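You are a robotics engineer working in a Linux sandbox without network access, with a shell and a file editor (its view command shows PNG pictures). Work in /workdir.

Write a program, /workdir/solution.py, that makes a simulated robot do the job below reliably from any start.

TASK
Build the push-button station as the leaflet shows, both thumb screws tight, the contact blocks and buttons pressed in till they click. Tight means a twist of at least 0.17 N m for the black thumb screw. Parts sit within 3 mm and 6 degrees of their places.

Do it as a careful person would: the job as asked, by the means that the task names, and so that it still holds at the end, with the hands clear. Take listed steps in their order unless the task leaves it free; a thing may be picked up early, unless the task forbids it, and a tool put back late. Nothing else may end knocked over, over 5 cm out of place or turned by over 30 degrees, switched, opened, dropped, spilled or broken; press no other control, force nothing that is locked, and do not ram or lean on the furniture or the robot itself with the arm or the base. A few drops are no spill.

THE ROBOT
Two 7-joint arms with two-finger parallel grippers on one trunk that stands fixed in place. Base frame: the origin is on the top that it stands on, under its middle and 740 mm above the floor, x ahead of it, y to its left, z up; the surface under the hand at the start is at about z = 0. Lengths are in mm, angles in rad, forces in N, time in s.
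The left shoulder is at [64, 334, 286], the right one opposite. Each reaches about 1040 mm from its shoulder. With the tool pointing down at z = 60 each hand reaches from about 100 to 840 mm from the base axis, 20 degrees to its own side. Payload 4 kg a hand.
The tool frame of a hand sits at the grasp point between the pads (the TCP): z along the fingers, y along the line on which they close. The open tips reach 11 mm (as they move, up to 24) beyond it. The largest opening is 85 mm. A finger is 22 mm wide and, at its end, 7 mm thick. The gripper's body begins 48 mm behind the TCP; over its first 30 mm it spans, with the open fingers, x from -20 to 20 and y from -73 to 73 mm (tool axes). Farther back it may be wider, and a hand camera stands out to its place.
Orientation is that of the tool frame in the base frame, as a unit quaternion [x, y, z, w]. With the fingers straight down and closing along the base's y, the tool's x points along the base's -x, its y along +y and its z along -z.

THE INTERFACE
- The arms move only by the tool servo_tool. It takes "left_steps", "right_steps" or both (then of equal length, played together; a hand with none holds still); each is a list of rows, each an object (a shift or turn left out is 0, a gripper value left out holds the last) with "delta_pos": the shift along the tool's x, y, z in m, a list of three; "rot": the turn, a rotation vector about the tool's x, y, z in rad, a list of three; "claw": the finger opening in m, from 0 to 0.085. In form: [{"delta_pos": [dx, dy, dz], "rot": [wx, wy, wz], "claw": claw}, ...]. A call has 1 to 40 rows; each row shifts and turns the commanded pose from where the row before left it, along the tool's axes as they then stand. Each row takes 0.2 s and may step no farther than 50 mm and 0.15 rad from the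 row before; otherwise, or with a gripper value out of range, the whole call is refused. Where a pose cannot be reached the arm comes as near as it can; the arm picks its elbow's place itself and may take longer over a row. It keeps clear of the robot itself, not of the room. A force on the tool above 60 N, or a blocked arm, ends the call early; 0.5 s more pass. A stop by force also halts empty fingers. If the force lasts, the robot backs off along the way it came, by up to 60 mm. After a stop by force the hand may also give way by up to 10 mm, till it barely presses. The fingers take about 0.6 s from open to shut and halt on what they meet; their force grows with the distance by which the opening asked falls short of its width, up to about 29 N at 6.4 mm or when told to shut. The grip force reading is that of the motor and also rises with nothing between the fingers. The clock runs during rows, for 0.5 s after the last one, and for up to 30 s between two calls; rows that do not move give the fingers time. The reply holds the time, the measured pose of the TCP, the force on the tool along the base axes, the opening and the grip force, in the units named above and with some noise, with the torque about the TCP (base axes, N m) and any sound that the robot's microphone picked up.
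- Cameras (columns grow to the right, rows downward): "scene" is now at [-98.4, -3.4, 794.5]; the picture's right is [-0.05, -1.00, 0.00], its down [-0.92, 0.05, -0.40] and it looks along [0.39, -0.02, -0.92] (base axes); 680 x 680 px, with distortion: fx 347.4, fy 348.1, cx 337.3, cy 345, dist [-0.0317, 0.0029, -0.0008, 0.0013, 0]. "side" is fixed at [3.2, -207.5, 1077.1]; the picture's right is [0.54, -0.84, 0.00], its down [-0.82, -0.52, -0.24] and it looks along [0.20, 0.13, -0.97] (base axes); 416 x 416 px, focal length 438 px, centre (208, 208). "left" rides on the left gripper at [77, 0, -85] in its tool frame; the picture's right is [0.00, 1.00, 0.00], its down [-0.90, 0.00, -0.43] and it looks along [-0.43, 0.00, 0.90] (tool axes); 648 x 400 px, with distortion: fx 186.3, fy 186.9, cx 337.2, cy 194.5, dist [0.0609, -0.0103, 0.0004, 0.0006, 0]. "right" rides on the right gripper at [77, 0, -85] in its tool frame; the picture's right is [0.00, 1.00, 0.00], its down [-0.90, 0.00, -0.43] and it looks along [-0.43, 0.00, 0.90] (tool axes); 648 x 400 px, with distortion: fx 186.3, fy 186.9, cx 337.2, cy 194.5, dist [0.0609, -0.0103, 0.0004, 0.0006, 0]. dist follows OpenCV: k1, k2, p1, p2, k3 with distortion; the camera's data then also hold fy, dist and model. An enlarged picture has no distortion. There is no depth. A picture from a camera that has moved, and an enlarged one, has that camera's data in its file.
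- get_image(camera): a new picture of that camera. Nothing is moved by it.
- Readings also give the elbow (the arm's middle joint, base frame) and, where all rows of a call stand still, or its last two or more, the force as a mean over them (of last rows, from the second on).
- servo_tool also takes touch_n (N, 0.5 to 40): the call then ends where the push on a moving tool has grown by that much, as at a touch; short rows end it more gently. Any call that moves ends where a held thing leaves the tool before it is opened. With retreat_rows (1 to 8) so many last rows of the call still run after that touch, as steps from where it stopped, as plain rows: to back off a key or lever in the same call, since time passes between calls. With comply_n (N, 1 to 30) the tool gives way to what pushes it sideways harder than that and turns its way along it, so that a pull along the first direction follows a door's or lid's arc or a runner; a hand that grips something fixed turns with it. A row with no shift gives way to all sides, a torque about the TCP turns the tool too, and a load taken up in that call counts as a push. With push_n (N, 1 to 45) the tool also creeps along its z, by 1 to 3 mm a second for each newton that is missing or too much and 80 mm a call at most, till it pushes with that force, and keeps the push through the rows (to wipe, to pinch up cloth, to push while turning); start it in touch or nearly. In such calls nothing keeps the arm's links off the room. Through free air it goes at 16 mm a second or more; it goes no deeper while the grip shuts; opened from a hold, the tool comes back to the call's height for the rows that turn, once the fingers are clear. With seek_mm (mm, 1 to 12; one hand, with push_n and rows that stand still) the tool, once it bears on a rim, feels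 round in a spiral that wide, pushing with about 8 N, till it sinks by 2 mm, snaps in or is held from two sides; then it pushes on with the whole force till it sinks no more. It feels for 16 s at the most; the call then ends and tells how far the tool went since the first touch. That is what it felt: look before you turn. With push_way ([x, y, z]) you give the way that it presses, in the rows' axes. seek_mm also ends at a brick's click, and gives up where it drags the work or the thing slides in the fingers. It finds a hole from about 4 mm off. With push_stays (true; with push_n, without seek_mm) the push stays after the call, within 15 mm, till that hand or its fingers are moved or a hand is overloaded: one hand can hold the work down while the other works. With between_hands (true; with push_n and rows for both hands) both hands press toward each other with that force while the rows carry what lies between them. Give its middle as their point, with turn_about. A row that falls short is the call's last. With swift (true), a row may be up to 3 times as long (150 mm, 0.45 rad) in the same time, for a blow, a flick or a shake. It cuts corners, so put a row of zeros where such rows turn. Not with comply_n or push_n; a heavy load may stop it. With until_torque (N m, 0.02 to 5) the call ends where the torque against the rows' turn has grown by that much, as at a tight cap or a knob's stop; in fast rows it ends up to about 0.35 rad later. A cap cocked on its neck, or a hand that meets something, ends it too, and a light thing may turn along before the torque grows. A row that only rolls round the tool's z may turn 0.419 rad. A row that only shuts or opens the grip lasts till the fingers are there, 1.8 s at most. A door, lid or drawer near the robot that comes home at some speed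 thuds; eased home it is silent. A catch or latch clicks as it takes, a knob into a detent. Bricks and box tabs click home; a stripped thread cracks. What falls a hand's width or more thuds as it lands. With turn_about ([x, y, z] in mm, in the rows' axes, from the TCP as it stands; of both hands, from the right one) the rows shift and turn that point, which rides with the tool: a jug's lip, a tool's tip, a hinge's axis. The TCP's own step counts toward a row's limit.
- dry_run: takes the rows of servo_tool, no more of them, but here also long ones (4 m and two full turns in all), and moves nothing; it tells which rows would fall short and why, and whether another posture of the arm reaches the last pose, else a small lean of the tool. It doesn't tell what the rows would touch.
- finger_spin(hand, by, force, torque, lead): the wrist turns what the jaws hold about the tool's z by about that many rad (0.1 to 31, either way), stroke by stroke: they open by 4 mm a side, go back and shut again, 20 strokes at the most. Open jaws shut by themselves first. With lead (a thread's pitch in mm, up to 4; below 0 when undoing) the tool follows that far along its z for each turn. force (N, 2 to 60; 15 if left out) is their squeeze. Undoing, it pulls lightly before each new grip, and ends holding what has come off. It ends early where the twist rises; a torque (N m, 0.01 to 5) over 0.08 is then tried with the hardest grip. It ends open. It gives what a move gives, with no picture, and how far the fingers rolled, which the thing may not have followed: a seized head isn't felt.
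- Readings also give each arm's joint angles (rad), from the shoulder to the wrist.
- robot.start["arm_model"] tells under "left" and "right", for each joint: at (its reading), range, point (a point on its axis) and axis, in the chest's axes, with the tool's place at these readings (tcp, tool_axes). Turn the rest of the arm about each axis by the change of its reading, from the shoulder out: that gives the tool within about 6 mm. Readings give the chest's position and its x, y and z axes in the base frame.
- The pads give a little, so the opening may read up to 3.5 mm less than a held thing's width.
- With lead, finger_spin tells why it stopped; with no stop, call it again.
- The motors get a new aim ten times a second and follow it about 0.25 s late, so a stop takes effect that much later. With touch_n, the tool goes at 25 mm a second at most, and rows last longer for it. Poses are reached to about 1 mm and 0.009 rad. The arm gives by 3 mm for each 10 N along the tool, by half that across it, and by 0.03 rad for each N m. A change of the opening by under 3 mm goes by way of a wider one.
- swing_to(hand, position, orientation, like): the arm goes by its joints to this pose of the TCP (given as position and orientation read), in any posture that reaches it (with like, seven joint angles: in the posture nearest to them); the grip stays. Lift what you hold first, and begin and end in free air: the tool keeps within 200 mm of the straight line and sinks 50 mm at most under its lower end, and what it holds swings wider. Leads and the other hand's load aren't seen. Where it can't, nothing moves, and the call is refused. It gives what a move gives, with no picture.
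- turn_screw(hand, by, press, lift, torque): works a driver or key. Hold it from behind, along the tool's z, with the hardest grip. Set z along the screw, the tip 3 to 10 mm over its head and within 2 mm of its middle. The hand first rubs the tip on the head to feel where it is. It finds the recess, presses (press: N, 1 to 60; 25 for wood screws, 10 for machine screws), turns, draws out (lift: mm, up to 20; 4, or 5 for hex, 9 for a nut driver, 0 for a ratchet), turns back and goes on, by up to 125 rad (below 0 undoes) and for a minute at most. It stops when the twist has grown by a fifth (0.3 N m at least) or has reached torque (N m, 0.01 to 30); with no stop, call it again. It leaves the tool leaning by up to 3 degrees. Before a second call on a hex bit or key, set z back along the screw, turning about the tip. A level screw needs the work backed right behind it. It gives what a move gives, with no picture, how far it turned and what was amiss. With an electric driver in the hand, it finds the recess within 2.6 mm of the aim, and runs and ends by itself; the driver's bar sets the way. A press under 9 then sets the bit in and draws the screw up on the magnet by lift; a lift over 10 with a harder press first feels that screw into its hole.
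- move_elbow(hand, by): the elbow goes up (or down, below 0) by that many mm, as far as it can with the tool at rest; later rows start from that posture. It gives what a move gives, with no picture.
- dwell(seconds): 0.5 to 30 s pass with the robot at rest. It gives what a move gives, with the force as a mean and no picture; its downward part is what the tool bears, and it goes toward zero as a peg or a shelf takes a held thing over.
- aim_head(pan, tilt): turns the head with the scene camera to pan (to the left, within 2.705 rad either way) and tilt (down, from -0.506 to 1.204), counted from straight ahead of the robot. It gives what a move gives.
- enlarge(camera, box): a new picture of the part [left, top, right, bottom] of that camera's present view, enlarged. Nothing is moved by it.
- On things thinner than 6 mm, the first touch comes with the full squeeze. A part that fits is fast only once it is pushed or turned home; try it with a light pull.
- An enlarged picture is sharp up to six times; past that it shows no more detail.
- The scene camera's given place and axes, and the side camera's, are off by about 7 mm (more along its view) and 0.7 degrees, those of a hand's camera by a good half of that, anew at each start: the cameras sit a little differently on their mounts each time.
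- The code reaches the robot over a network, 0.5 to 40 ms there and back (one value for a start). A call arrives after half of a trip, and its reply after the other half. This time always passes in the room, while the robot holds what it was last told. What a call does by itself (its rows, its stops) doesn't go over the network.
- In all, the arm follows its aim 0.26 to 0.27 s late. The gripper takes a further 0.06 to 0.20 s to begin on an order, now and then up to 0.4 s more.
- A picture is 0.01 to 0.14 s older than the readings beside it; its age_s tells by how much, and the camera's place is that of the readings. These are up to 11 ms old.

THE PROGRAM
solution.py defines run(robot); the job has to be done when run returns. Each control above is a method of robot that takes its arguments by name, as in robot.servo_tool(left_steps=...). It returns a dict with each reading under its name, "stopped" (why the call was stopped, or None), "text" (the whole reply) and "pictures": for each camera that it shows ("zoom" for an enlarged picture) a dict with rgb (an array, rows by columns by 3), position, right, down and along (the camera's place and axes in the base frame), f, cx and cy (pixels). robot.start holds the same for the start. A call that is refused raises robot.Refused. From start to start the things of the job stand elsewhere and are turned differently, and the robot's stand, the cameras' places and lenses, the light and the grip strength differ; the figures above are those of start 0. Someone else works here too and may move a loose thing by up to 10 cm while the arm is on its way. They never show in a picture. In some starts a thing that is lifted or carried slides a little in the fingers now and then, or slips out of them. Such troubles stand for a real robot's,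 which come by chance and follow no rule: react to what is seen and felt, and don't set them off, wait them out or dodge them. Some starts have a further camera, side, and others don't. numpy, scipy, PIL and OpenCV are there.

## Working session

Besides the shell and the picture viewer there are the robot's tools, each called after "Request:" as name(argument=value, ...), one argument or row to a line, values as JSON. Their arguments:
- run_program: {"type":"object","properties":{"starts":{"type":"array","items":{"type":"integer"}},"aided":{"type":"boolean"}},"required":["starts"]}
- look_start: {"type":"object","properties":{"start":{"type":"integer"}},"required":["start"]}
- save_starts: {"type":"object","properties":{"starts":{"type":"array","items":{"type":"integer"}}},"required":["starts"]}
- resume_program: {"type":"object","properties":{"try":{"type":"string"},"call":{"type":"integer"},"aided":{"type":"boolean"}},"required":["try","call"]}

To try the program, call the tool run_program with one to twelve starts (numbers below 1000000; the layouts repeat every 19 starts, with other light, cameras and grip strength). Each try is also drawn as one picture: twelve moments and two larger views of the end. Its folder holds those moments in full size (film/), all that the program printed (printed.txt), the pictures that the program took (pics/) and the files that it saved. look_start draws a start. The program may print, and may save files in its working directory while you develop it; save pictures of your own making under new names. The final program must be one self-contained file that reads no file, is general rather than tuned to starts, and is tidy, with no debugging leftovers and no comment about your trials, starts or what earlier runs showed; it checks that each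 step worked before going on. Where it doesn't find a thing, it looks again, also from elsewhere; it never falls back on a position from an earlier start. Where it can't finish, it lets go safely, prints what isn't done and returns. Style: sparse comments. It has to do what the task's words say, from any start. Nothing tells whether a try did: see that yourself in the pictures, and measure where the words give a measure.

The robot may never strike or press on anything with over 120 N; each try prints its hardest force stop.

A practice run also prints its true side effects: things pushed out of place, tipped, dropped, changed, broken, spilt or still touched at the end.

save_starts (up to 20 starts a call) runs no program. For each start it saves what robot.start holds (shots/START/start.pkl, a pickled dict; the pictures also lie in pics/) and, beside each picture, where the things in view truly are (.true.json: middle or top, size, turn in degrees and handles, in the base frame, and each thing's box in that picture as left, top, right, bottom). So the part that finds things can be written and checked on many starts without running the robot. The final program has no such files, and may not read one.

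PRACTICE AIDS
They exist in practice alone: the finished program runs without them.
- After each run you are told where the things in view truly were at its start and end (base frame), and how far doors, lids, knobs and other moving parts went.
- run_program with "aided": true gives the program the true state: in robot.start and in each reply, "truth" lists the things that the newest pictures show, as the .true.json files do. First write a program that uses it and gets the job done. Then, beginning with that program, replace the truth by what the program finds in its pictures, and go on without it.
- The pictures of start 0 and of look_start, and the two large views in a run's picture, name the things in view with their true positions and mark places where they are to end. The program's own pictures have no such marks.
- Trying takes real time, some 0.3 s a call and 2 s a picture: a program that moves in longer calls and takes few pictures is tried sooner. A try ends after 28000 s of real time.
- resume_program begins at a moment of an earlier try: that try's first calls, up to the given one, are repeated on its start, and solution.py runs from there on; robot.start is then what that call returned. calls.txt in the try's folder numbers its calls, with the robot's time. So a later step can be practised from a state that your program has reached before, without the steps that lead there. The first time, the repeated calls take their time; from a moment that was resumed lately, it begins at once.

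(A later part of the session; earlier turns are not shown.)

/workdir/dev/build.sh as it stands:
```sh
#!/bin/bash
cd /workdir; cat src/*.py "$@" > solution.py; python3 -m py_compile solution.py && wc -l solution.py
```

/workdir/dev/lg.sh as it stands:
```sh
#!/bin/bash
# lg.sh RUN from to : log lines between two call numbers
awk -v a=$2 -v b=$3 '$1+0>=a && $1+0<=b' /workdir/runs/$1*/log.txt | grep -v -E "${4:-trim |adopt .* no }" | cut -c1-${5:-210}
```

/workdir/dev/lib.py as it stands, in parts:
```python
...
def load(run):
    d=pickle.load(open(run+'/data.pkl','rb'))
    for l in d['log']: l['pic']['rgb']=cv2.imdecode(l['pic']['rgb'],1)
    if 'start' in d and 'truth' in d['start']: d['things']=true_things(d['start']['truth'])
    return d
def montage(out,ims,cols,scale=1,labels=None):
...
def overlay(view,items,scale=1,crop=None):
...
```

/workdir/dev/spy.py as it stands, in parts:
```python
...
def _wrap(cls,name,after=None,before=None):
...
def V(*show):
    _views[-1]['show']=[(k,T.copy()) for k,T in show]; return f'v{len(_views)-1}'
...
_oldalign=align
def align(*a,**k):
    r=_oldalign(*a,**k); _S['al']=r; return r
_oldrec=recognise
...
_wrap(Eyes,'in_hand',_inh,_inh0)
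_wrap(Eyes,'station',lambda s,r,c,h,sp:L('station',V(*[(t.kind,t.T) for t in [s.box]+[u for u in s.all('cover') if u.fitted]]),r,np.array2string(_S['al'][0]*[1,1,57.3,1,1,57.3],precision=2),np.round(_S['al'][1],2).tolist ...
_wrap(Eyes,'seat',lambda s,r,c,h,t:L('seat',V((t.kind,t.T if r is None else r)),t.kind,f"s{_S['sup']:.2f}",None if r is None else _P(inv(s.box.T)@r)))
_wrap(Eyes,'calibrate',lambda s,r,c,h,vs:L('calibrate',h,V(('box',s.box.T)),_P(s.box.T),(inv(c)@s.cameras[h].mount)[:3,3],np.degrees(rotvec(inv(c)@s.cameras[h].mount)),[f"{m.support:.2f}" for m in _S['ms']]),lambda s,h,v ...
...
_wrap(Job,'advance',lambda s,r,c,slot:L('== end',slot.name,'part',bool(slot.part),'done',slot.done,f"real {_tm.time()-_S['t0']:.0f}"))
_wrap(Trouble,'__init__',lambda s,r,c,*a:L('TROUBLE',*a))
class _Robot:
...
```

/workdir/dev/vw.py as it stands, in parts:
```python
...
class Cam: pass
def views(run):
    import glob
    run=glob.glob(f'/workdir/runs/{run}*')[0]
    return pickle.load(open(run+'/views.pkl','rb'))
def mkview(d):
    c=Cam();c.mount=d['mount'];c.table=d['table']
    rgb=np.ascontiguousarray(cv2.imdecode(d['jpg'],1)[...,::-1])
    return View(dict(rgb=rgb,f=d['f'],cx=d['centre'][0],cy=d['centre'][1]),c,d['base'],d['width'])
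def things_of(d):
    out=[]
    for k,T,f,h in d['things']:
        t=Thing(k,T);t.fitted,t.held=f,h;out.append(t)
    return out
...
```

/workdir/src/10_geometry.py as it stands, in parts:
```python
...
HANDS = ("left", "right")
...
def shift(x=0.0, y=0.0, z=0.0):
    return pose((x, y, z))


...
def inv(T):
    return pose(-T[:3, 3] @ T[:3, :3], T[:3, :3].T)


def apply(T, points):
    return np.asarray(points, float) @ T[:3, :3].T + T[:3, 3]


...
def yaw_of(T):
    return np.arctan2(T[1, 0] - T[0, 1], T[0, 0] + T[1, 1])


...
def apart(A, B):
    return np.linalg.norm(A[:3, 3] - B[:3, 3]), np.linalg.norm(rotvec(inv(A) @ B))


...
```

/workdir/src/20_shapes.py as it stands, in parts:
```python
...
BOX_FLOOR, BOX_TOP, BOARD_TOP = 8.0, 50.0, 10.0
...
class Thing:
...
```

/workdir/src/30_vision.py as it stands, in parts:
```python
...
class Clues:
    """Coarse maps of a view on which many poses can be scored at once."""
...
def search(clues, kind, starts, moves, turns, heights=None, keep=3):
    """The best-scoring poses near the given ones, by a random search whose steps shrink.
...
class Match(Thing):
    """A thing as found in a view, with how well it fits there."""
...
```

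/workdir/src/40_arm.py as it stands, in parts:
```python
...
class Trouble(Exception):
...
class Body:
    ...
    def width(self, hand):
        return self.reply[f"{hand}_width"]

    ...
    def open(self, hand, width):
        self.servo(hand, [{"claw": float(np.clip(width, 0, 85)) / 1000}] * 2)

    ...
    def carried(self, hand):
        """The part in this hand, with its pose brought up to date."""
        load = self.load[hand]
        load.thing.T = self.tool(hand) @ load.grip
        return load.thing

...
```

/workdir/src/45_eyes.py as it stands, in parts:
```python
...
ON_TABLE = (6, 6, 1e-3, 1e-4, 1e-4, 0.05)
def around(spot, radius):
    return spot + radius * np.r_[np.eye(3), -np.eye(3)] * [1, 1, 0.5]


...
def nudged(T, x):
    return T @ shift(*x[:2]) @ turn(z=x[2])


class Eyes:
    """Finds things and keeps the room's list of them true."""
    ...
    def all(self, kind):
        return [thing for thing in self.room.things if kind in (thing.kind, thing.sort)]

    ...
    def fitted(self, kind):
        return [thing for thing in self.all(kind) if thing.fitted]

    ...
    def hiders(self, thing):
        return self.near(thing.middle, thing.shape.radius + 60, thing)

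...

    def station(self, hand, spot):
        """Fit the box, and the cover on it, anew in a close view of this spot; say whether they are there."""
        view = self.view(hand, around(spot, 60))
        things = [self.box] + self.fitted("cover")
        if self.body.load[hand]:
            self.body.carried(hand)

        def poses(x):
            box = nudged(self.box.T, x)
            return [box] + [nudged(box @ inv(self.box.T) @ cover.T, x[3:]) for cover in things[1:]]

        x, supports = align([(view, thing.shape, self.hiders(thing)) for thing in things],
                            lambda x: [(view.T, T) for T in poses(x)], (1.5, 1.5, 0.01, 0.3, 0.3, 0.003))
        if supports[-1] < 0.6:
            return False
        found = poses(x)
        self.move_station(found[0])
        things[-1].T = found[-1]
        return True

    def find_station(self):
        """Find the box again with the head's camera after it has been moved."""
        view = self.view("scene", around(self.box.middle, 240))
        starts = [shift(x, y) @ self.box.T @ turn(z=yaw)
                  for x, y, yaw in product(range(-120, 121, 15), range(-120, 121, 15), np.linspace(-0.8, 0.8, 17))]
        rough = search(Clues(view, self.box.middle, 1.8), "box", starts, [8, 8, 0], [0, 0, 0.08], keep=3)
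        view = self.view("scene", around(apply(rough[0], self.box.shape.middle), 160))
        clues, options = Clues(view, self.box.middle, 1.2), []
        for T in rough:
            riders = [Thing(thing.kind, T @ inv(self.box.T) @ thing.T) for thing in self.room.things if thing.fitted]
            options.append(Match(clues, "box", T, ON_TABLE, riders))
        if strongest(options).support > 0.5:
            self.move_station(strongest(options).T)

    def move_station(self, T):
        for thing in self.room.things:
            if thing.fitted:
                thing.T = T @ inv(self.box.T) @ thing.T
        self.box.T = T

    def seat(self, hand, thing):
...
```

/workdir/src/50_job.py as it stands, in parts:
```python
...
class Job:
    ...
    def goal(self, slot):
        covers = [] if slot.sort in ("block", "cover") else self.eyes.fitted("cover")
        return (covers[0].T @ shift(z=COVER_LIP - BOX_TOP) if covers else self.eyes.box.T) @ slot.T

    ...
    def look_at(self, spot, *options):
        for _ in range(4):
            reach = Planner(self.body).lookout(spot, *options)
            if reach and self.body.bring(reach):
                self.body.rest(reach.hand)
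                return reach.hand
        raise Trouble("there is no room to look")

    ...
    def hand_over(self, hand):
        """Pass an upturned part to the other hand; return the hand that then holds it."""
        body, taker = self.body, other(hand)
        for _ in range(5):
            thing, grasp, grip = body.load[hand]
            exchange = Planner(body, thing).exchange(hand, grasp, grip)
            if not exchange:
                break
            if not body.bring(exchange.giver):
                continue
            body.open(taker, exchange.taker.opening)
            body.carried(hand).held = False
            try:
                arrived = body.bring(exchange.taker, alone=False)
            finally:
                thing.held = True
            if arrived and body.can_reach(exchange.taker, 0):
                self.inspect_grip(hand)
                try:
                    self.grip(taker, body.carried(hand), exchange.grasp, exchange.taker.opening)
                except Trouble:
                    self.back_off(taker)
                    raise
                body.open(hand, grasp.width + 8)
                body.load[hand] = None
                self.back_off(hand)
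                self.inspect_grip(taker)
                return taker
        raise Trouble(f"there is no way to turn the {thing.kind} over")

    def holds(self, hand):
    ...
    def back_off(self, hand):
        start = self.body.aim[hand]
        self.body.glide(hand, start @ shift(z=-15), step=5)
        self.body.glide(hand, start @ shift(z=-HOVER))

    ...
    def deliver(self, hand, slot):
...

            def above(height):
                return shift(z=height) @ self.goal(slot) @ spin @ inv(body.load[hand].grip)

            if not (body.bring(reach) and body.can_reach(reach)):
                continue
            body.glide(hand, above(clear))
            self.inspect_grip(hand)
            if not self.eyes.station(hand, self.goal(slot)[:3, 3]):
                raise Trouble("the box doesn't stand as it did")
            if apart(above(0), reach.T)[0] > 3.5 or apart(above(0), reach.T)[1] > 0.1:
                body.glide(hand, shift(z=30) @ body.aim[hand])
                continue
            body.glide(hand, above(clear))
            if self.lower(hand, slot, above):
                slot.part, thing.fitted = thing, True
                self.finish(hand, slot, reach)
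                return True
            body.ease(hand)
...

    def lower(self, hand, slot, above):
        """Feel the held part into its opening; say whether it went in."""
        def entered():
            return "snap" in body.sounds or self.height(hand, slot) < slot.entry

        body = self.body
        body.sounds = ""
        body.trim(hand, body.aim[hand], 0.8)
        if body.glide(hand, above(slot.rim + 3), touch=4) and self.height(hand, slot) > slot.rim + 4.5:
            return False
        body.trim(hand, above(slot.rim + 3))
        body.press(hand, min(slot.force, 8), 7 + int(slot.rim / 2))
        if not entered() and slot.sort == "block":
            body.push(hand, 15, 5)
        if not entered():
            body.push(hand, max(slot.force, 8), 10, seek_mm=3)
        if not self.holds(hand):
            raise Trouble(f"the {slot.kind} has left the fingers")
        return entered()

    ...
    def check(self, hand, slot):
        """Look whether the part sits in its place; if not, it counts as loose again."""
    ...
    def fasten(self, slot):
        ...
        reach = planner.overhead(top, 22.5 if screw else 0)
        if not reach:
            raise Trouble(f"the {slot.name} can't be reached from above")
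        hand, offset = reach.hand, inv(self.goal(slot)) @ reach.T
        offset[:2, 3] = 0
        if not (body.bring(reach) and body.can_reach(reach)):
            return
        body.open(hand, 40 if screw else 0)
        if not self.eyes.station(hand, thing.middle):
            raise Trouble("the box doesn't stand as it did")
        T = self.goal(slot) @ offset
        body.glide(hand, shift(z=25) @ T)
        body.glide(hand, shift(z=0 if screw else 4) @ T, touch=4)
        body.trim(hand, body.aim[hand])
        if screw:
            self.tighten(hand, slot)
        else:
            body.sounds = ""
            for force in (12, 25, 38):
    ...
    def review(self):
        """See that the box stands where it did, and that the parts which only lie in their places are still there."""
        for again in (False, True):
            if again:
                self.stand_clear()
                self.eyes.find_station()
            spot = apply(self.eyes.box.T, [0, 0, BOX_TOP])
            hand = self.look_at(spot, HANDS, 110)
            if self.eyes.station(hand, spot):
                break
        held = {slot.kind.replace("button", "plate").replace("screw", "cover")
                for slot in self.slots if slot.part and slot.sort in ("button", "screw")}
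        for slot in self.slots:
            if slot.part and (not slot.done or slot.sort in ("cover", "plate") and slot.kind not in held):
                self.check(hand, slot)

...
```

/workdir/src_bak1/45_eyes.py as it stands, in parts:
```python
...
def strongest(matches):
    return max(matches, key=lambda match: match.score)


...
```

```bash
cd /workdir; X="trim |adopt .* no |refresh|scan scene"; dev/lg.sh 024_start197 118 140 "$X" 200; echo =====198; dev/lg.sh 024_start198 255 330 "$X" 200 | head -50; echo ====199; dev/lg.sh 024_start199 95 120 "$X" 200
```

```text
 120    196 seat v46 red block s0.91 [ 0.3 -5.1  7.9] t0.3 y-0.1
 120    196 == end middle red block part True done True real 249
 120    196 == begin right green block try 1
 120    196 PLAN green block right cost 2.4/0.0 w21.9+22 lean -7 slant 7 fit at [185.6 327.   16.6] 0.5s
 123    201 scan right v47 [185.6 327.   16.6] gone [] missing []
 125    201 PLAN green block right cost 1.8/0.0 w21.9+22 lean -7 slant 8 fit at [185.4 325.8  16.6] 0.5s
 126    201 == take 
 130    206 confirm v50 False s0.06 moved [0. 0. 0.]
 130    206 TROUBLE the green block doesn't lie as it did
 130    206 == recover
 134    210 == hunt 
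 139    216 == review
=====198
 256    350 scan left v69 [242.1  46.5  52.7] gone [] missing []
 257    350 PLAN cover left cost 1.6/1.2 w57.8+6 lean 0 slant 0 fit at [242.5  46.4  52.3] 0.2s
 258    350 == take 
 261    353 confirm v71 True s0.90 moved [-0.  -0.  -0.1]
 269    362 in_hand v72 True change [-0.2  0.   0.3] [ 0.  -0.3  0.3] vs nominal [0.1 0.  0.6] [ 0.  -0.3  0.3] ['0.85/8817', '0.86/8784'] w 57.9
 269    362 == deliver  cover
 273    365 in_hand v73 True change [ 0.   0.  -0.1] [ 0.1 -0.  -0.1] vs nominal [0.1 0.1 0.6] [ 0.1 -0.3  0.2] ['0.89/8801', '0.89/8781'] w 57.9
 274    365 station v74 False [ 0.   -0.43  0.35  0.    0.    0.  ] [0.5]
 274    365 TROUBLE the box doesn't stand as it did
 274    365 == recover
 276    368 == lay_aside 
 280    374 scan left v75 [550.1 400.2  25.1] gone [] missing []
 283    378 touch left 6.5 [430.6 187.7   0.5] t0.2 y64.6 F [ 0.2  0.4 -2.2]
 287    382 scan left v76 [549.8 399.5   6.2] gone [] missing []
 289    384 == hunt 
 293    389 == review
 296    398 station v81 True [2.55 0.12 0.19 0.   0.   0.  ] [0.8899999856948853]
 296    398 == begin cover try 3
 296    398 PLAN cover left cost 1.2/0.0 w57.8+14 lean 0 slant 0 fit at [550.2 399.4   5.7] 0.2s
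 300    405 scan left v82 [550.2 399.4   5.7] gone [] missing []
 301    405 PLAN cover left cost 0.5/0.1 w57.8+14 lean 0 slant 0 fit at [550.1 399.4   5.7] 0.2s
 302    405 == take 
 305    408 confirm v84 True s0.95 moved [-0.2  0.2  0.2]
 314    418 in_hand v85 True change [0.  0.1 0. ] [-0.1 -0.1  0.1] vs nominal [0.1 0.1 0.1] [-0.1  0.2  0.1] ['0.86/9535', '0.87/9664'] w 57.9
 314    418 == deliver  cover
 319    425 in_hand v86 True change [ 0.   0.1 -0.1] [-0.2  0.1 -0. ] vs nominal [ 0.1  0.1 -0.1] [-0.3  0.3  0.1] ['0.87/8350', '0.88/8439'] w 57.9
 320    425 station v87 True [ 0.   -0.02  0.03  0.    0.    0.  ] [1.0]
 328    434 push 8  [ 0.  -0.4 46.1] t0.2 y-0.1 F [-0.6  1.   4. ] w 57.9 
 329    436 push 1  [-0.  -0.  46.1] t0.3 y-0.1 F [-0.1  0.1 -0.2] w 57.9 
====199
  95    157 seat v40 green block s0.97 [-47.6  -5.3   8.6] t0.9 y0.1
  95    157 == end left green block part True done True real 209
  95    157 == begin middle red block try 1
  95    157 PLAN red block right cost 1.7/0.0 w21.9+22 lean 7 slant 8 fit at [196.2 409.3  16.7] 0.2s
  98    164 scan right v41 [196.2 409.3  16.7] gone [] missing []
 100    164 PLAN red block right cost 1.1/0.0 w21.9+22 lean 7 slant 8 fit at [198.2 407.9  16.7] 0.1s
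 101    164 == take 
 105    168 confirm v44 False s0.01 moved [0. 0. 0.]
 105    168 TROUBLE the red block doesn't lie as it did
 105    168 == recover
 109    173 == hunt 
 113    177 adopt scene v47 TAKEN red block [257.9 453.8  16.6] t0 s0.94 c1095 sc2076
 114    177 == review
 117    185 station v49 True [ 0.1   0.15 -0.15  0.    0.    0.  ] [0.9100000262260437]
 117    185 == begin middle red block try 2
 117    185 PLAN red block left cost 2.2/0.1 w21.9+22 lean -15 slant 15 fit at [257.9 453.8  16.6] 0.4s
 120    194 scan left v50 [257.9 453.8  16.6] gone [] missing []
```

```bash
cd /workdir && X="trim |adopt .* no |refresh|scan scene"; dev/lg.sh 024_start200 262 310 "$X" 200; echo ...;  dev/lg.sh 024_start200 580 620 "adopt .* no |scan scene" 200
```

```text
 268    382 in_hand v81 True change [-0.2  0.1 -0.1] [ 0.1 -0.1 -0.2] vs nominal [-0.   0.1 -0.3] [ 0.1 -0.2 -0.2] ['0.95/953', '0.95/996'] w 22.1
 268    382 == deliver  right green block
 272    389 in_hand v82 True change [ 0.2  0.  -0.1] [-0.   0.3  0. ] vs nominal [ 0.2  0.2 -0.4] [ 0.   0.1 -0.2] ['0.94/988', '0.93/1026'] w 22.1
 273    389 station v83 False [-0.27  0.54 -0.22  0.    0.    0.  ] [0.5799999833106995]
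 273    389 TROUBLE the box doesn't stand as it did
 273    389 == recover
 275    391 == lay_aside 
 278    397 scan left v84 [275.2 170.3  50.1] gone [] missing []
 281    401 touch left 6.5 [-234.1  -27.1   10.4] t0.2 y89.5 F [-1.  -0.2  0.8]
 285    405 scan left v85 [275.7 174.2  27. ] gone [] missing []
 288    408 == hunt 
 292    412 == review
 295    420 station v91 True [-0.51  0.27  0.05  0.    0.    0.  ] [0.9399999976158142]
 295    420 == begin right green block try 5
 295    420 PLAN green block right cost 1.6/0.0 w21.9+22 lean 0 slant 0 fit at [275.7 174.5  26.7] 0.5s
 299    433 scan right v92 [275.7 174.5  26.7] gone [] missing []
 301    433 PLAN green block right cost 0.7/0.0 w21.9+22 lean 0 slant 0 fit at [276.1 174.1  26.7] 0.5s
 302    433 == take 
 306    439 confirm v95 True s0.95 moved [-0.1 -0.1  0.1]
...
 580   1160 push 1  [-52.2   3.8  57.2] t0.9 y-1.0 F [-1.7 -5.3  1.7] w 12.0 
 584   1165 seat v132 green plate s0.99 [-52.3   3.5  57.5] t0.2 y-0.9
 584   1165 == end left green plate part False done False real 1355
 584   1165 == begin left green plate try 2
 584   1165 PLAN green plate left cost 0.1/0.1 w11.8+14 lean 0 slant 0 fit at [306.   -7.3  62.4] 0.2s
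 587   1168 scan left v133 [306.   -7.3  62.4] gone [] missing []
 588   1168 refresh v134 True green plate [306.   -8.   63.8] t0 s0.97 c313 sc1185 moved [-0.  -0.6  1.5]
 588   1168 PLAN green plate left cost 0.0/0.0 w11.8+22 lean 0 slant 0 fit at [306.   -8.   63.8] 0.2s
 589   1168 == take 
 593   1172 confirm v135 True s0.97 moved [ 0.  0. -0.]
 596   1176 trim 0 from [ 0.2 -0.1  0.3] to [ 0.19 -0.15  0.35] 0.45deg
 598   1179 TROUBLE the fingers missed the green plate
 598   1179 == recover
 602   1183 == hunt 
 606   1188 == review
 609   1196 station v139 True [-2.11  1.51 -0.88 -0.09 -0.27  0.02] [1.0, 0.8399999737739563]
 609   1196 == begin left green plate try 3
 609   1196 PLAN green plate left cost 0.5/0.0 w11.8+22 lean 0 slant 0 fit at [306.   -7.9  63.8] 0.2s
 612   1203 scan left v140 [306.   -7.9  63.8] gone [] missing []
 613   1203 refresh v141 True green plate [305.8  -8.2  63.7] t0 s0.97 c285 sc1091 moved [-0.2 -0.3 -0.1]
 613   1203 PLAN green plate left cost 0.0/0.0 w11.8+22 lean 0 slant 0 fit at [305.8  -8.2  63.7] 0.2s
 614   1203 == take 
 618   1207 confirm v142 True s0.96 moved [ 0.2 -0.1 -0.1]
```

```bash
cd /workdir && X="trim |adopt .* no |refresh|scan |PLAN|confirm|== (take|begin|hunt)"; dev/lg.sh 024_start198 205 256 "$X" 230; echo ====200; dev/lg.sh 024_start200 395 584 "$X" 230 | cut -c1-200
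```

```text
 205    292 push 8  [48.3 -4.6  8.2] t0.2 y-0.4 F [-0.8  1.8  4.9] w 22.1 heard: snap
 206    294 push 1  [48.3 -4.6  8.2] t0.2 y-0.4 F [-0.   2.4  1.3] w 22.1 
 210    298 seat v61 green block s0.95 [49.2 -4.7  6.9] t2.1 y-0.4
 210    298 == end right green block part True done True real 350
 230    321 in_hand v65 True change [ 0.   0.1 -0.5] [-0.2  0.1  0.1] vs nominal [-0.2  0.1 -0.2] [-0.2  0.2  0.1] ['0.89/8734', '0.88/8764'] w 58.1
 230    321 == deliver  cover
 234    327 in_hand v66 True change [-0.1  0.1  0. ] [ 0.  0. -0.] vs nominal [-0.4  0.1 -0.2] [-0.1  0.2  0.1] ['0.89/8475', '0.89/8434'] w 58.1
 235    327 station v67 True [-0.    0.17  0.03  0.    0.    0.  ] [1.0]
 248    342 push 8  [ 1.2 -0.5 47.5] t0.3 y-0.1 F [1.3 1.  4.2] w 58.1 
 249    343 push 1  [ 0.7 -0.1 48.2] t0.3 y-0.1 F [ 1.9  0.7 -0.1] w 58.1 
 253    348 seat v68 cover s0.91 [ 1.6  0.1 47. ] t0.6 y0.1
 253    348 == end cover part False done False real 401
====200
 410    564 in_hand v111 True change [-0.5  0.2  0.1] [-0.2  0.8  0. ] vs nominal [-0.9  0.2 -0.3] [-0.2  0.9  0. ] ['0.87/553', '0.87/564'] w 23.0
 410    564 == deliver  left screw
 414    568 in_hand v112 True change [0.  0.1 0.1] [-0.4  0.3  0. ] vs nominal [-0.9  0.3 -0.2] [-0.6  1.2  0. ] ['0.87/467', '0.87/465'] w 22.7
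 415    568 station v113 True [-0.28  0.08 -0.06  0.08 -0.1   0.02] [1.0, 1.0]
 426    581 push 4  [-86.8  -0.3  48.6] t0.5 y90.0 F [-0.1  0.2  1.2] w 22.7 
 427    584 push 4  [-86.8  -0.3  48.6] t0.5 y90.0 F [-0.4  0.5  4.1] w 22.7 
 428    631 spin 12.0 [-85.6  -0.4  92. ] t1.9 y32.5 j7 0.585 2.423 w 35.0 fingers rolled: 12.008 / strokes: 5
 434    693 spin 12.0 [-86.5  -1.   91. ] t0.4 y64.3 j7 2.445 1.944 w 35.0 fingers rolled: 12.008 / strokes: 5
 440    754 spin 12.0 [-86.5  -1.3  90.5] t0.7 y96.5 j7 1.948 1.485 w 34.4 fingers rolled: 12.008 / strokes: 5
 443    781 spin 12.0 [-86.5  -1.2  90.8] t0.3 y133.1 j7 1.478 0.974 w 34.8 fingers rolled: 1.972 / strokes: 4 / stopped: the twist at the wrist rose to the torque asked for
 446    795 spin 12.0 [-87.1  -0.6  91.8] t0.4 y127.7 j7 0.988 1.061 w 34.8 fingers rolled: 0.035 / strokes: 2 / stopped: the twist at the wrist rose to the torque asked for
 449    798 seat v114 screw s0.80 [-86.5  -1.6  44.5] t0.5 y0.2
 449    798 == end left screw part True done True real 906
 471    824 in_hand v118 True change [-0.7  0.1  0.1] [ 0.  -1.3 -0. ] vs nominal [-1.1  0.1  0. ] [ 0.  -1.4 -0. ] ['0.96/447', '0.81/400'] w 22.5
 471    824 == deliver  right screw
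 476    830 in_hand v119 True change [0.  0.2 0. ] [-0.1 -0.6  0.2] vs nominal [-1.1  0.3  0. ] [-0.1 -1.9  0.1] ['0.91/420', '0.73/380'] w 22.5
 477    830 station v120 True [-1.06  0.95 -0.26 -0.04 -0.08 -0.09] [0.8799999952316284, 0.9599999785423279]
 488    844 push 4  [88.2  0.1 49.2] t0.3 y45.0 F [-0.6 -1.2  0.9] w 22.5 
 489    846 push 4  [88.2  0.1 49.2] t0.3 y44.9 F [-0.8 -2.3  3.9] w 22.5 
 490    848 push 1  [88.2  0.1 49.2] t0.3 y45.1 F [-0.4 -3.   1.4] w 22.5 
 494    852 seat v121 screw s0.87 [88.   0.3 48.9] t0.2 y-0.1
 494    852 == end right screw part True done False real 967
 494    852 == fasten right screw
 499    861 station v122 True [ 0.33 -1.18  0.87 -0.22  0.06  0.07] [0.9100000262260437, 0.9700000286102295]
 508    918 spin 12.0 [87.3 -0.6 93.2] t0.7 y-147.2 j7 0.909 -1.166 w 34.7 fingers rolled: 12.008 / strokes: 5
 511    977 spin 12.0 [87.3 -0.5 90.4] t0.7 y-114.6 j7 -1.178 -0.798 w 34.4 fingers rolled: 12.008 / strokes: 6
 519   1032 spin 12.0 [87.6 -1.2 88.9] t0.3 y97.4 j7 -0.771 -2.817 w 34.4 fingers rolled: 12.008 / strokes: 5
 523   1067 spin 12.0 [87.5 -1.  90.7] t0.2 y-164.6 j7 -2.822 -1.529 w 34.8 fingers rolled: 2.025 / strokes: 4 / stopped: the twist at the wrist rose to the torque asked for
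 531   1086 spin 12.0 [86.9 -0.7 89.9] t0.3 y-175.6 j7 -1.531 -1.677 w 34.6 fingers rolled: 0.035 / strokes: 2 / stopped: the twist at the wrist rose to the torque asked for
 534   1088 seat v123 screw s0.78 [88.  -0.5 44.5] t0.7 y-0.1
 534   1088 == end right screw part True done True real 1253
 559   1121 in_hand v129 True change [-0.1  0.2 -0. ] [-0.3 -0.5  0.2] vs nominal [0.2 0.2 0.5] [-0.3 -0.3  0.2] ['0.94/495', '0.95/493'] w 12.0
 559   1121 == deliver  left green plate
 563   1126 in_hand v130 True change [-0.   0.  -0.1] [-0.4  1.1 -0.1] vs nominal [0.2 0.3 0.3] [-0.7  0.7  0.1] ['0.97/885', '0.95/896'] w 12.0
 564   1126 station v131 True [ 0.91 -0.39 -0.06  0.04  0.05 -0.03] [1.0, 0.8899999856948853]
 578   1141 push 4  [-48.    2.3  59.4] t0.7 y-0.3 F [-0.4  0.8  2.6] w 12.0 
 579   1158 push 8 {'seek_mm': 3} [-52.    3.8  56.9] t0.9 y-1.3 F [-1.1  0.2  7.7] w 12.0 the left tool went since the first touch: [1.2, 3.9, -2.5]
 580   1160 push 1  [-52.2   3.8  57.2] t0.9 y-1.0 F [-1.7 -5.3  1.7] w 12.0 
 584   1165 seat v132 green plate s0.99 [-52.3   3.5  57.5] t0.2 y-0.9
 584   1165 == end left green plate part False done False real 1355
```

```bash
cd /workdir && python3 dev/vw.py 024_start200 131 132 83 139 -a && cp dev/out.png dev/out1.png && python3 dev/vw.py 024_start198 67 68 74 81 -a
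```

```text
(no output)
```

View /workdir/dev/out1.png

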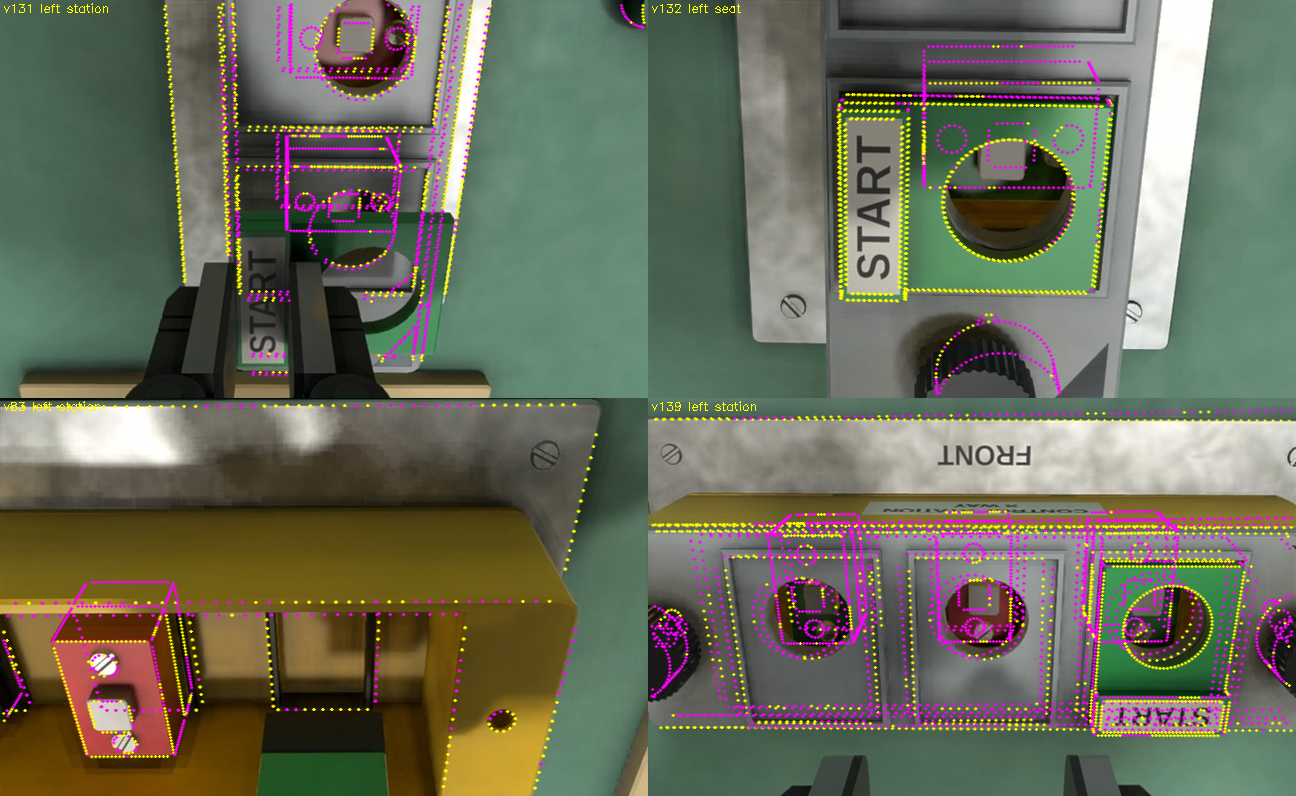

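View /workdir/dev/out.png

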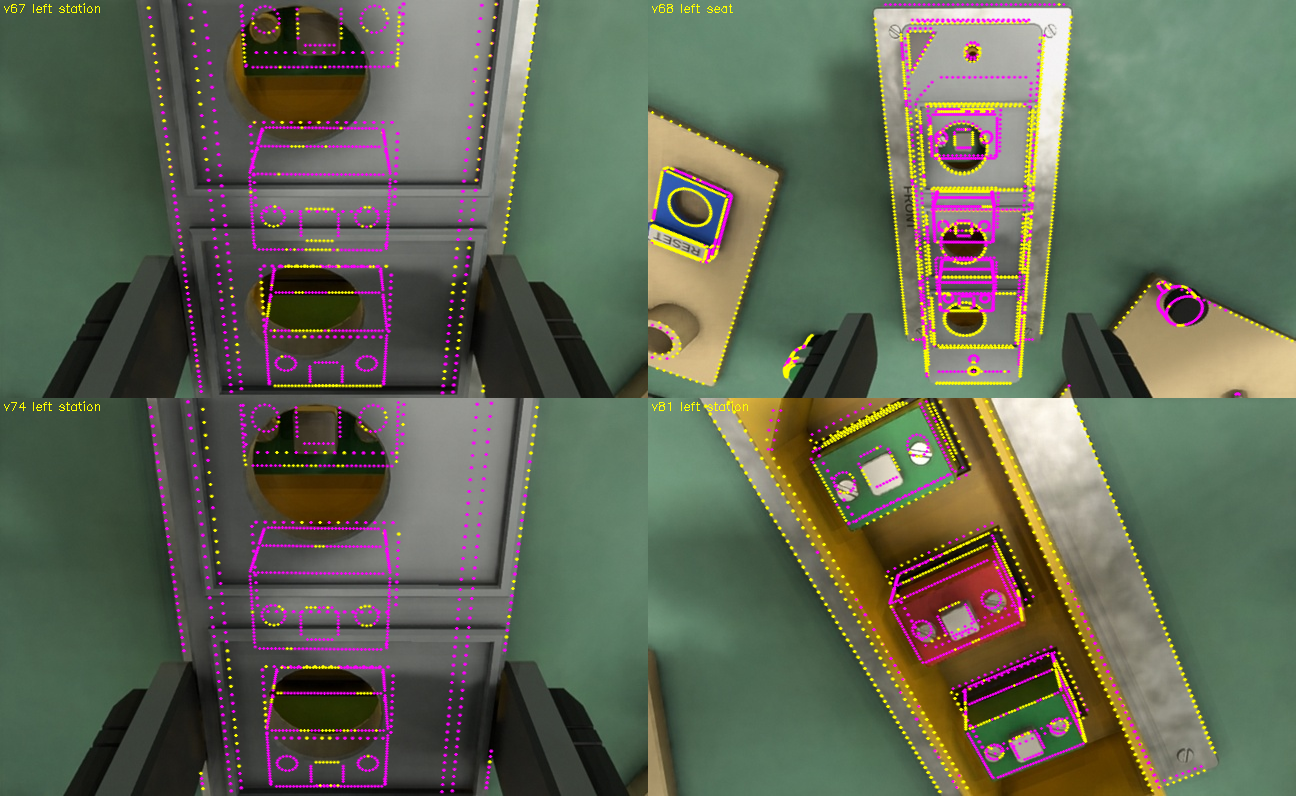

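```bash
cd /workdir && cat > dev/stats.py <<'E'
import re,sys,glob,numpy as np,collections
np.set_printoptions(precision=2,suppress=True)
S=collections.defaultdict(list)
for pat in sys.argv[1:]:
  for f in sorted(glob.glob(f'/workdir/runs/{pat}*/log.txt')):
    cur=None;run=f.split('/')[-2]
    for l in open(f):
        m=re.search(r'== deliver +(.*)',l)
        if m: cur=dict(name=m[1].strip(),run=run,call=l.split()[0],push=[],seek=0,st=None);S[m[1].split()[-1]].append(cur)
        elif cur and '== end' in l: cur['end']=l.split('part')[1].split('real')[0];cur=None
        elif cur and ' push ' in l:
            v=re.search(r'\[([^\]]*)\] t',l);cur['push'].append((l.split()[3],np.array(v[1].split(),float)))
            if 'seek' in l: cur['seek']+=1;cur['went']=l.split('touch:')[-1].strip()[:40]
        elif cur and ' station ' in l: cur['st']=l.split(' v')[1][:60].strip()
        elif cur and ' seat ' in l: cur['seat']=l.split(' s0')[-1].split(' s1')[-1].strip()
for k,L in S.items():
    L=[c for c in L if c['push']]
    P=np.array([c['push'][0][1] for c in L]);nom=np.array([-87,-48,0,48,87]);P[:,0]-=nom[np.abs(P[:,:1]-nom).argmin(1)]
    print(k,len(L),'seeks',sum(c['seek']>0 for c in L),'first push mean',P.mean(0),'sd',P.std(0))
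    for c in L:
        if c['seek']: print('   ',c['run'],c['call'],c['name'],c['push'][0][1],c.get('went'),'st',c['st'],'seat',c.get('seat'),c.get('end'))
E
python3 dev/stats.py 020 024; grep -h " station " runs/024*/log.txt | awk '{print $NF}' | tr -d '[]' | python3 -c "
import sys,numpy as np
v=np.array([float(x) for x in sys.stdin]);print(np.percentile(v,[0,2,5,10,25,50]))"
```

```text
block 39 seeks 0 first push mean [ 0.03 -5.03  8.49] sd [0.33 0.38 1.29]
cover 13 seeks 0 first push mean [ 0.35 -0.13 46.48] sd [0.44 0.4  0.54]
screw 24 seeks 2 first push mean [-0.14 -0.07 49.16] sd [0.48 0.4  2.34]
    020_start192 303 right screw [86.4  0.9 55.5] [-0.2, -0.4, -7.5] / stopped in row 10 ( st 86 True [ 0.39 -0.21  0.05  0.15 -0.06  0.08] [0.89999997615 seat .81 [88.7  1.3 49.2] t2.4 y0.4  True done False 
    024_start196 283 right screw [86.7  0.3 55.8] [-0.7, 0.1, -7.6] / stopped in row 10 (r st 77 True [-1.05 -0.16  0.19 -0.07  0.41  0.01] [0.91000002622 seat .84 [88.8 -0.9 45.1] t3.8 y-0.0  True done True 
plate 37 seeks 1 first push mean [-0.13  1.67 57.89] sd [0.3  0.38 0.56]
    024_start200 559 left green plate [-48.    2.3  59.4] [1.2, 3.9, -2.5] st 131 True [ 0.91 -0.39 -0.06  0.04  0.05 -0.03] [1.0, 0.88999 seat .99 [-52.3   3.5  57.5] t0.2 y-0.9  False done False 
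button 36 seeks 0 first push mean [-0.16 -4.99 48.51] sd [0.37 0.34 0.25]
[0.5        0.616      0.76749998 0.81       0.87       0.89999998]
```

```bash
cd /workdir && python3 - <<'E'
p='src/45_eyes.py';s=open(p).read()
a=s.index('    def station(self');b=s.index('    def find_station')
s=s[:a]+'''    def station(self, hand, spot=None, without=None):
        """Fit the box, and the cover on it, anew; say whether they are there.

        With a spot, that is done in a close view of it; else in a view of the whole, and for a box that has slid a little.
        The part named in without has just been put in and is left where it is.
        """
        view = self.view(hand, self.box.corners, 15) if spot is None else self.view(hand, around(spot, 60))
        riders = [thing for thing in self.room.things if thing.fitted and thing is not without]
        things = [self.box] + [thing for thing in riders if thing.sort == "cover"]
        if self.body.load[hand]:
            self.body.carried(hand)

        def fit(offset):
            def poses(x):
                box = nudged(self.box.T @ shift(*offset), x)
                return [box] + [nudged(box @ inv(self.box.T) @ cover.T, x[3:]) for cover in things[1:]]

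            x, supports = align([(view, thing.shape, self.hiders(thing)) for thing in things],
                                lambda x: [(view.T, T) for T in poses(x)], (1.5, 1.5, 0.01, 0.3, 0.3, 0.003))
            return np.mean(supports) - 0.008 * np.hypot(*offset), poses(x)

        offsets = product((0, -3, 3, -6, 6), (0, -3, 3)) if spot is None else [(0, 0)]
        support, found = max(map(fit, offsets), key=lambda option: option[0])
        if support > 0.6:
            self.move_station(found[0], riders)
            things[-1].T = found[-1]
        return support > 0.6

'''+s[b:]
s=s.replace('''        clues, options = Clues(view, self.box.middle, 1.2), []
        for T in rough:
            riders = [Thing(thing.kind, T @ inv(self.box.T) @ thing.T) for thing in self.room.things if thing.fitted]
            options.append(Match(clues, "box", T, ON_TABLE, riders))
        if strongest(options).support > 0.5:
            self.move_station(strongest(options).T)

    def move_station(self, T):
        for thing in self.room.things:
            if thing.fitted:
                thing.T = T @ inv(self.box.T) @ thing.T
        self.box.T = T
''','''        clues, riders = Clues(view, self.box.middle, 1.2), [thing for thing in self.room.things if thing.fitted]
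        best = strongest(Match(clues, "box", T, ON_TABLE, [Thing(thing.kind, T @ inv(self.box.T) @ thing.T) for thing in riders])
                         for T in rough)
        if best.support > 0.5:
            self.move_station(best.T, riders)

    def move_station(self, T, riders):
        for thing in riders:
            thing.T = T @ inv(self.box.T) @ thing.T
        self.box.T = T
''')
open(p,'w').write(s)
p='src/50_job.py';s=open(p).read()
s=s.replace('''            if not self.eyes.station(hand, self.goal(slot)[:3, 3]):
                raise Trouble("the box doesn't stand as it did")
            if apart(''','''            self.sight(hand, slot)
            if apart(''')
s=s.replace('''        if not self.eyes.station(hand, thing.middle):
            raise Trouble("the box doesn't stand as it did")
''','''        self.sight(hand, slot)
''')
s=s.replace('''    def lower(self, hand, slot, above):''','''    def sight(self, hand, slot):
        """See exactly where a part's place is. The cover hides too much for a close view."""
        if not (slot.sort != "cover" and self.eyes.station(hand, self.goal(slot)[:3, 3]) or self.eyes.station(hand)):
            raise Trouble("the box doesn't stand as it did")

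    def lower(self, hand, slot, above):''')
s=s.replace('''            self.back_off(hand)
        self.check(hand, slot)

    def tighten''','''            self.back_off(hand)
        self.eyes.station(hand, without=thing)
        self.check(hand, slot)

    def tighten''')
s=s.replace('''        self.back_off(hand)
        self.check(hand, slot)

    # Putting''','''        self.back_off(hand)
        self.eyes.station(hand)
        self.check(hand, slot)

    # Putting''')
s=s.replace('''            spot = apply(self.eyes.box.T, [0, 0, BOX_TOP])
            hand = self.look_at(spot, HANDS, 110)
            if self.eyes.station(hand, spot):''','''            hand = self.look_at(apply(self.eyes.box.T, [0, 0, BOX_TOP]), HANDS, 110)
            if self.eyes.station(hand):''')
open(p,'w').write(s)
p='dev/spy.py';s=open(p).read()
a=s.index("_wrap(Eyes,'station'");b=s.index("_wrap(Eyes,'seat'")
s=s[:a]+'''def _st0(s,h,spot=None,without=None): _S['als']=[];return s.box.T
def _st(s,r,c,h,spot=None,without=None):
    d=inv(c)@s.box.T;best=max(_S['als'],key=lambda a:np.mean(a[1]))
    L('station',V(*[(t.kind,t.T) for t in [s.box]+[u for u in s.all('cover') if u.fitted]]),'wide' if spot is None else 'near',r,np.array2string(np.r_[d[:2,3],np.degrees(yaw_of(d))],precision=2),[round(float(v),2) for v in best[1]],[round(float(v),2) for v in _S['als'][0][1]])
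_wrap(Eyes,'station',_st,_st0)
'''+s[b:]
s=s.replace("r=_oldalign(*a,**k); _S['al']=r; return r","r=_oldalign(*a,**k); _S['als']=_S.get('als',[])[-20:]+[r]; return r")
s=s.replace("_wrap(Trouble,'__init__',lambda s,r,c,*a:L('TROUBLE',*a))","_wrap(Trouble,'__init__',lambda s,r,c,*a:L('TROUBLE',*a,[_S['job'].body.width(h) for h in HANDS]))")
open(p,'w').write(s)
E
cat > dev/t6.py <<'E'
exec(open('/workdir/dev/vw.py').read().split("if __name__")[0])
ims=[];labs=[]
for a in sys.argv[1:]:
    run,n=a.split(':');D=views(run);d=D['views'][int(n)];v=mkview(d)
    e=Eyes.__new__(Eyes);e.room=Cam();e.room.things=things_of(d);e.box=e.room.things[0];e.view=lambda *a,**k:v;e.body=Cam();e.body.load={d['name']:None}
    wo=None
    if d['by']=='seat': wo=[t for t in e.room.things if t.fitted and np.linalg.norm(t.T[:3,3]-d['show'][0][1][:3,3])<4 and t.kind==d['show'][0][0]][0]
    c=e.box.T;t=time.time();r=e.station(d['name'],without=wo);x=inv(c)@e.box.T
    print(a,r,x[:2,3],np.degrees(yaw_of(x)).round(2),round(time.time()-t,2))
    ims.append(overlay(v,[(t.shape,t.T,e.hiders(t)) for t in [e.box]+e.fitted('cover')]));labs.append(a)
montage('/workdir/dev/out.png',ims,2,1,labs)
E
python3 dev/t6.py 024_start200:139 024_start200:132 024_start198:68 024_start198:81
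```

```text
024_start200:139 True [-3.49  1.53] -0.87 1.94
024_start200:132 True [-3.63  1.09] -0.73 1.08
024_start198:68 True [ 1.65 -0.05] 0.11 0.84
024_start198:81 True [2.52 0.12] 0.19 0.69
```

View /workdir/dev/out.png

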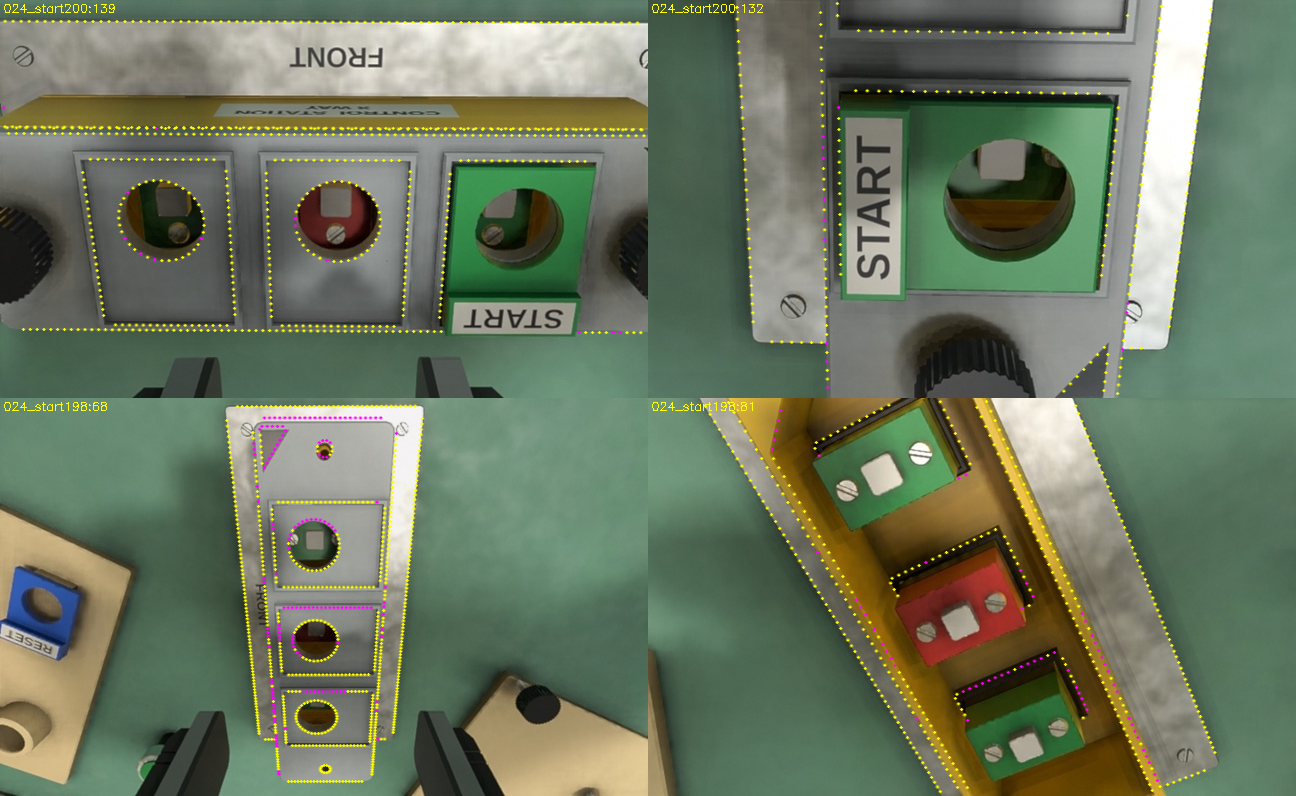

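```bash
cd /workdir && dev/build.sh dev/spy.py
```

```text
2369 solution.py
```

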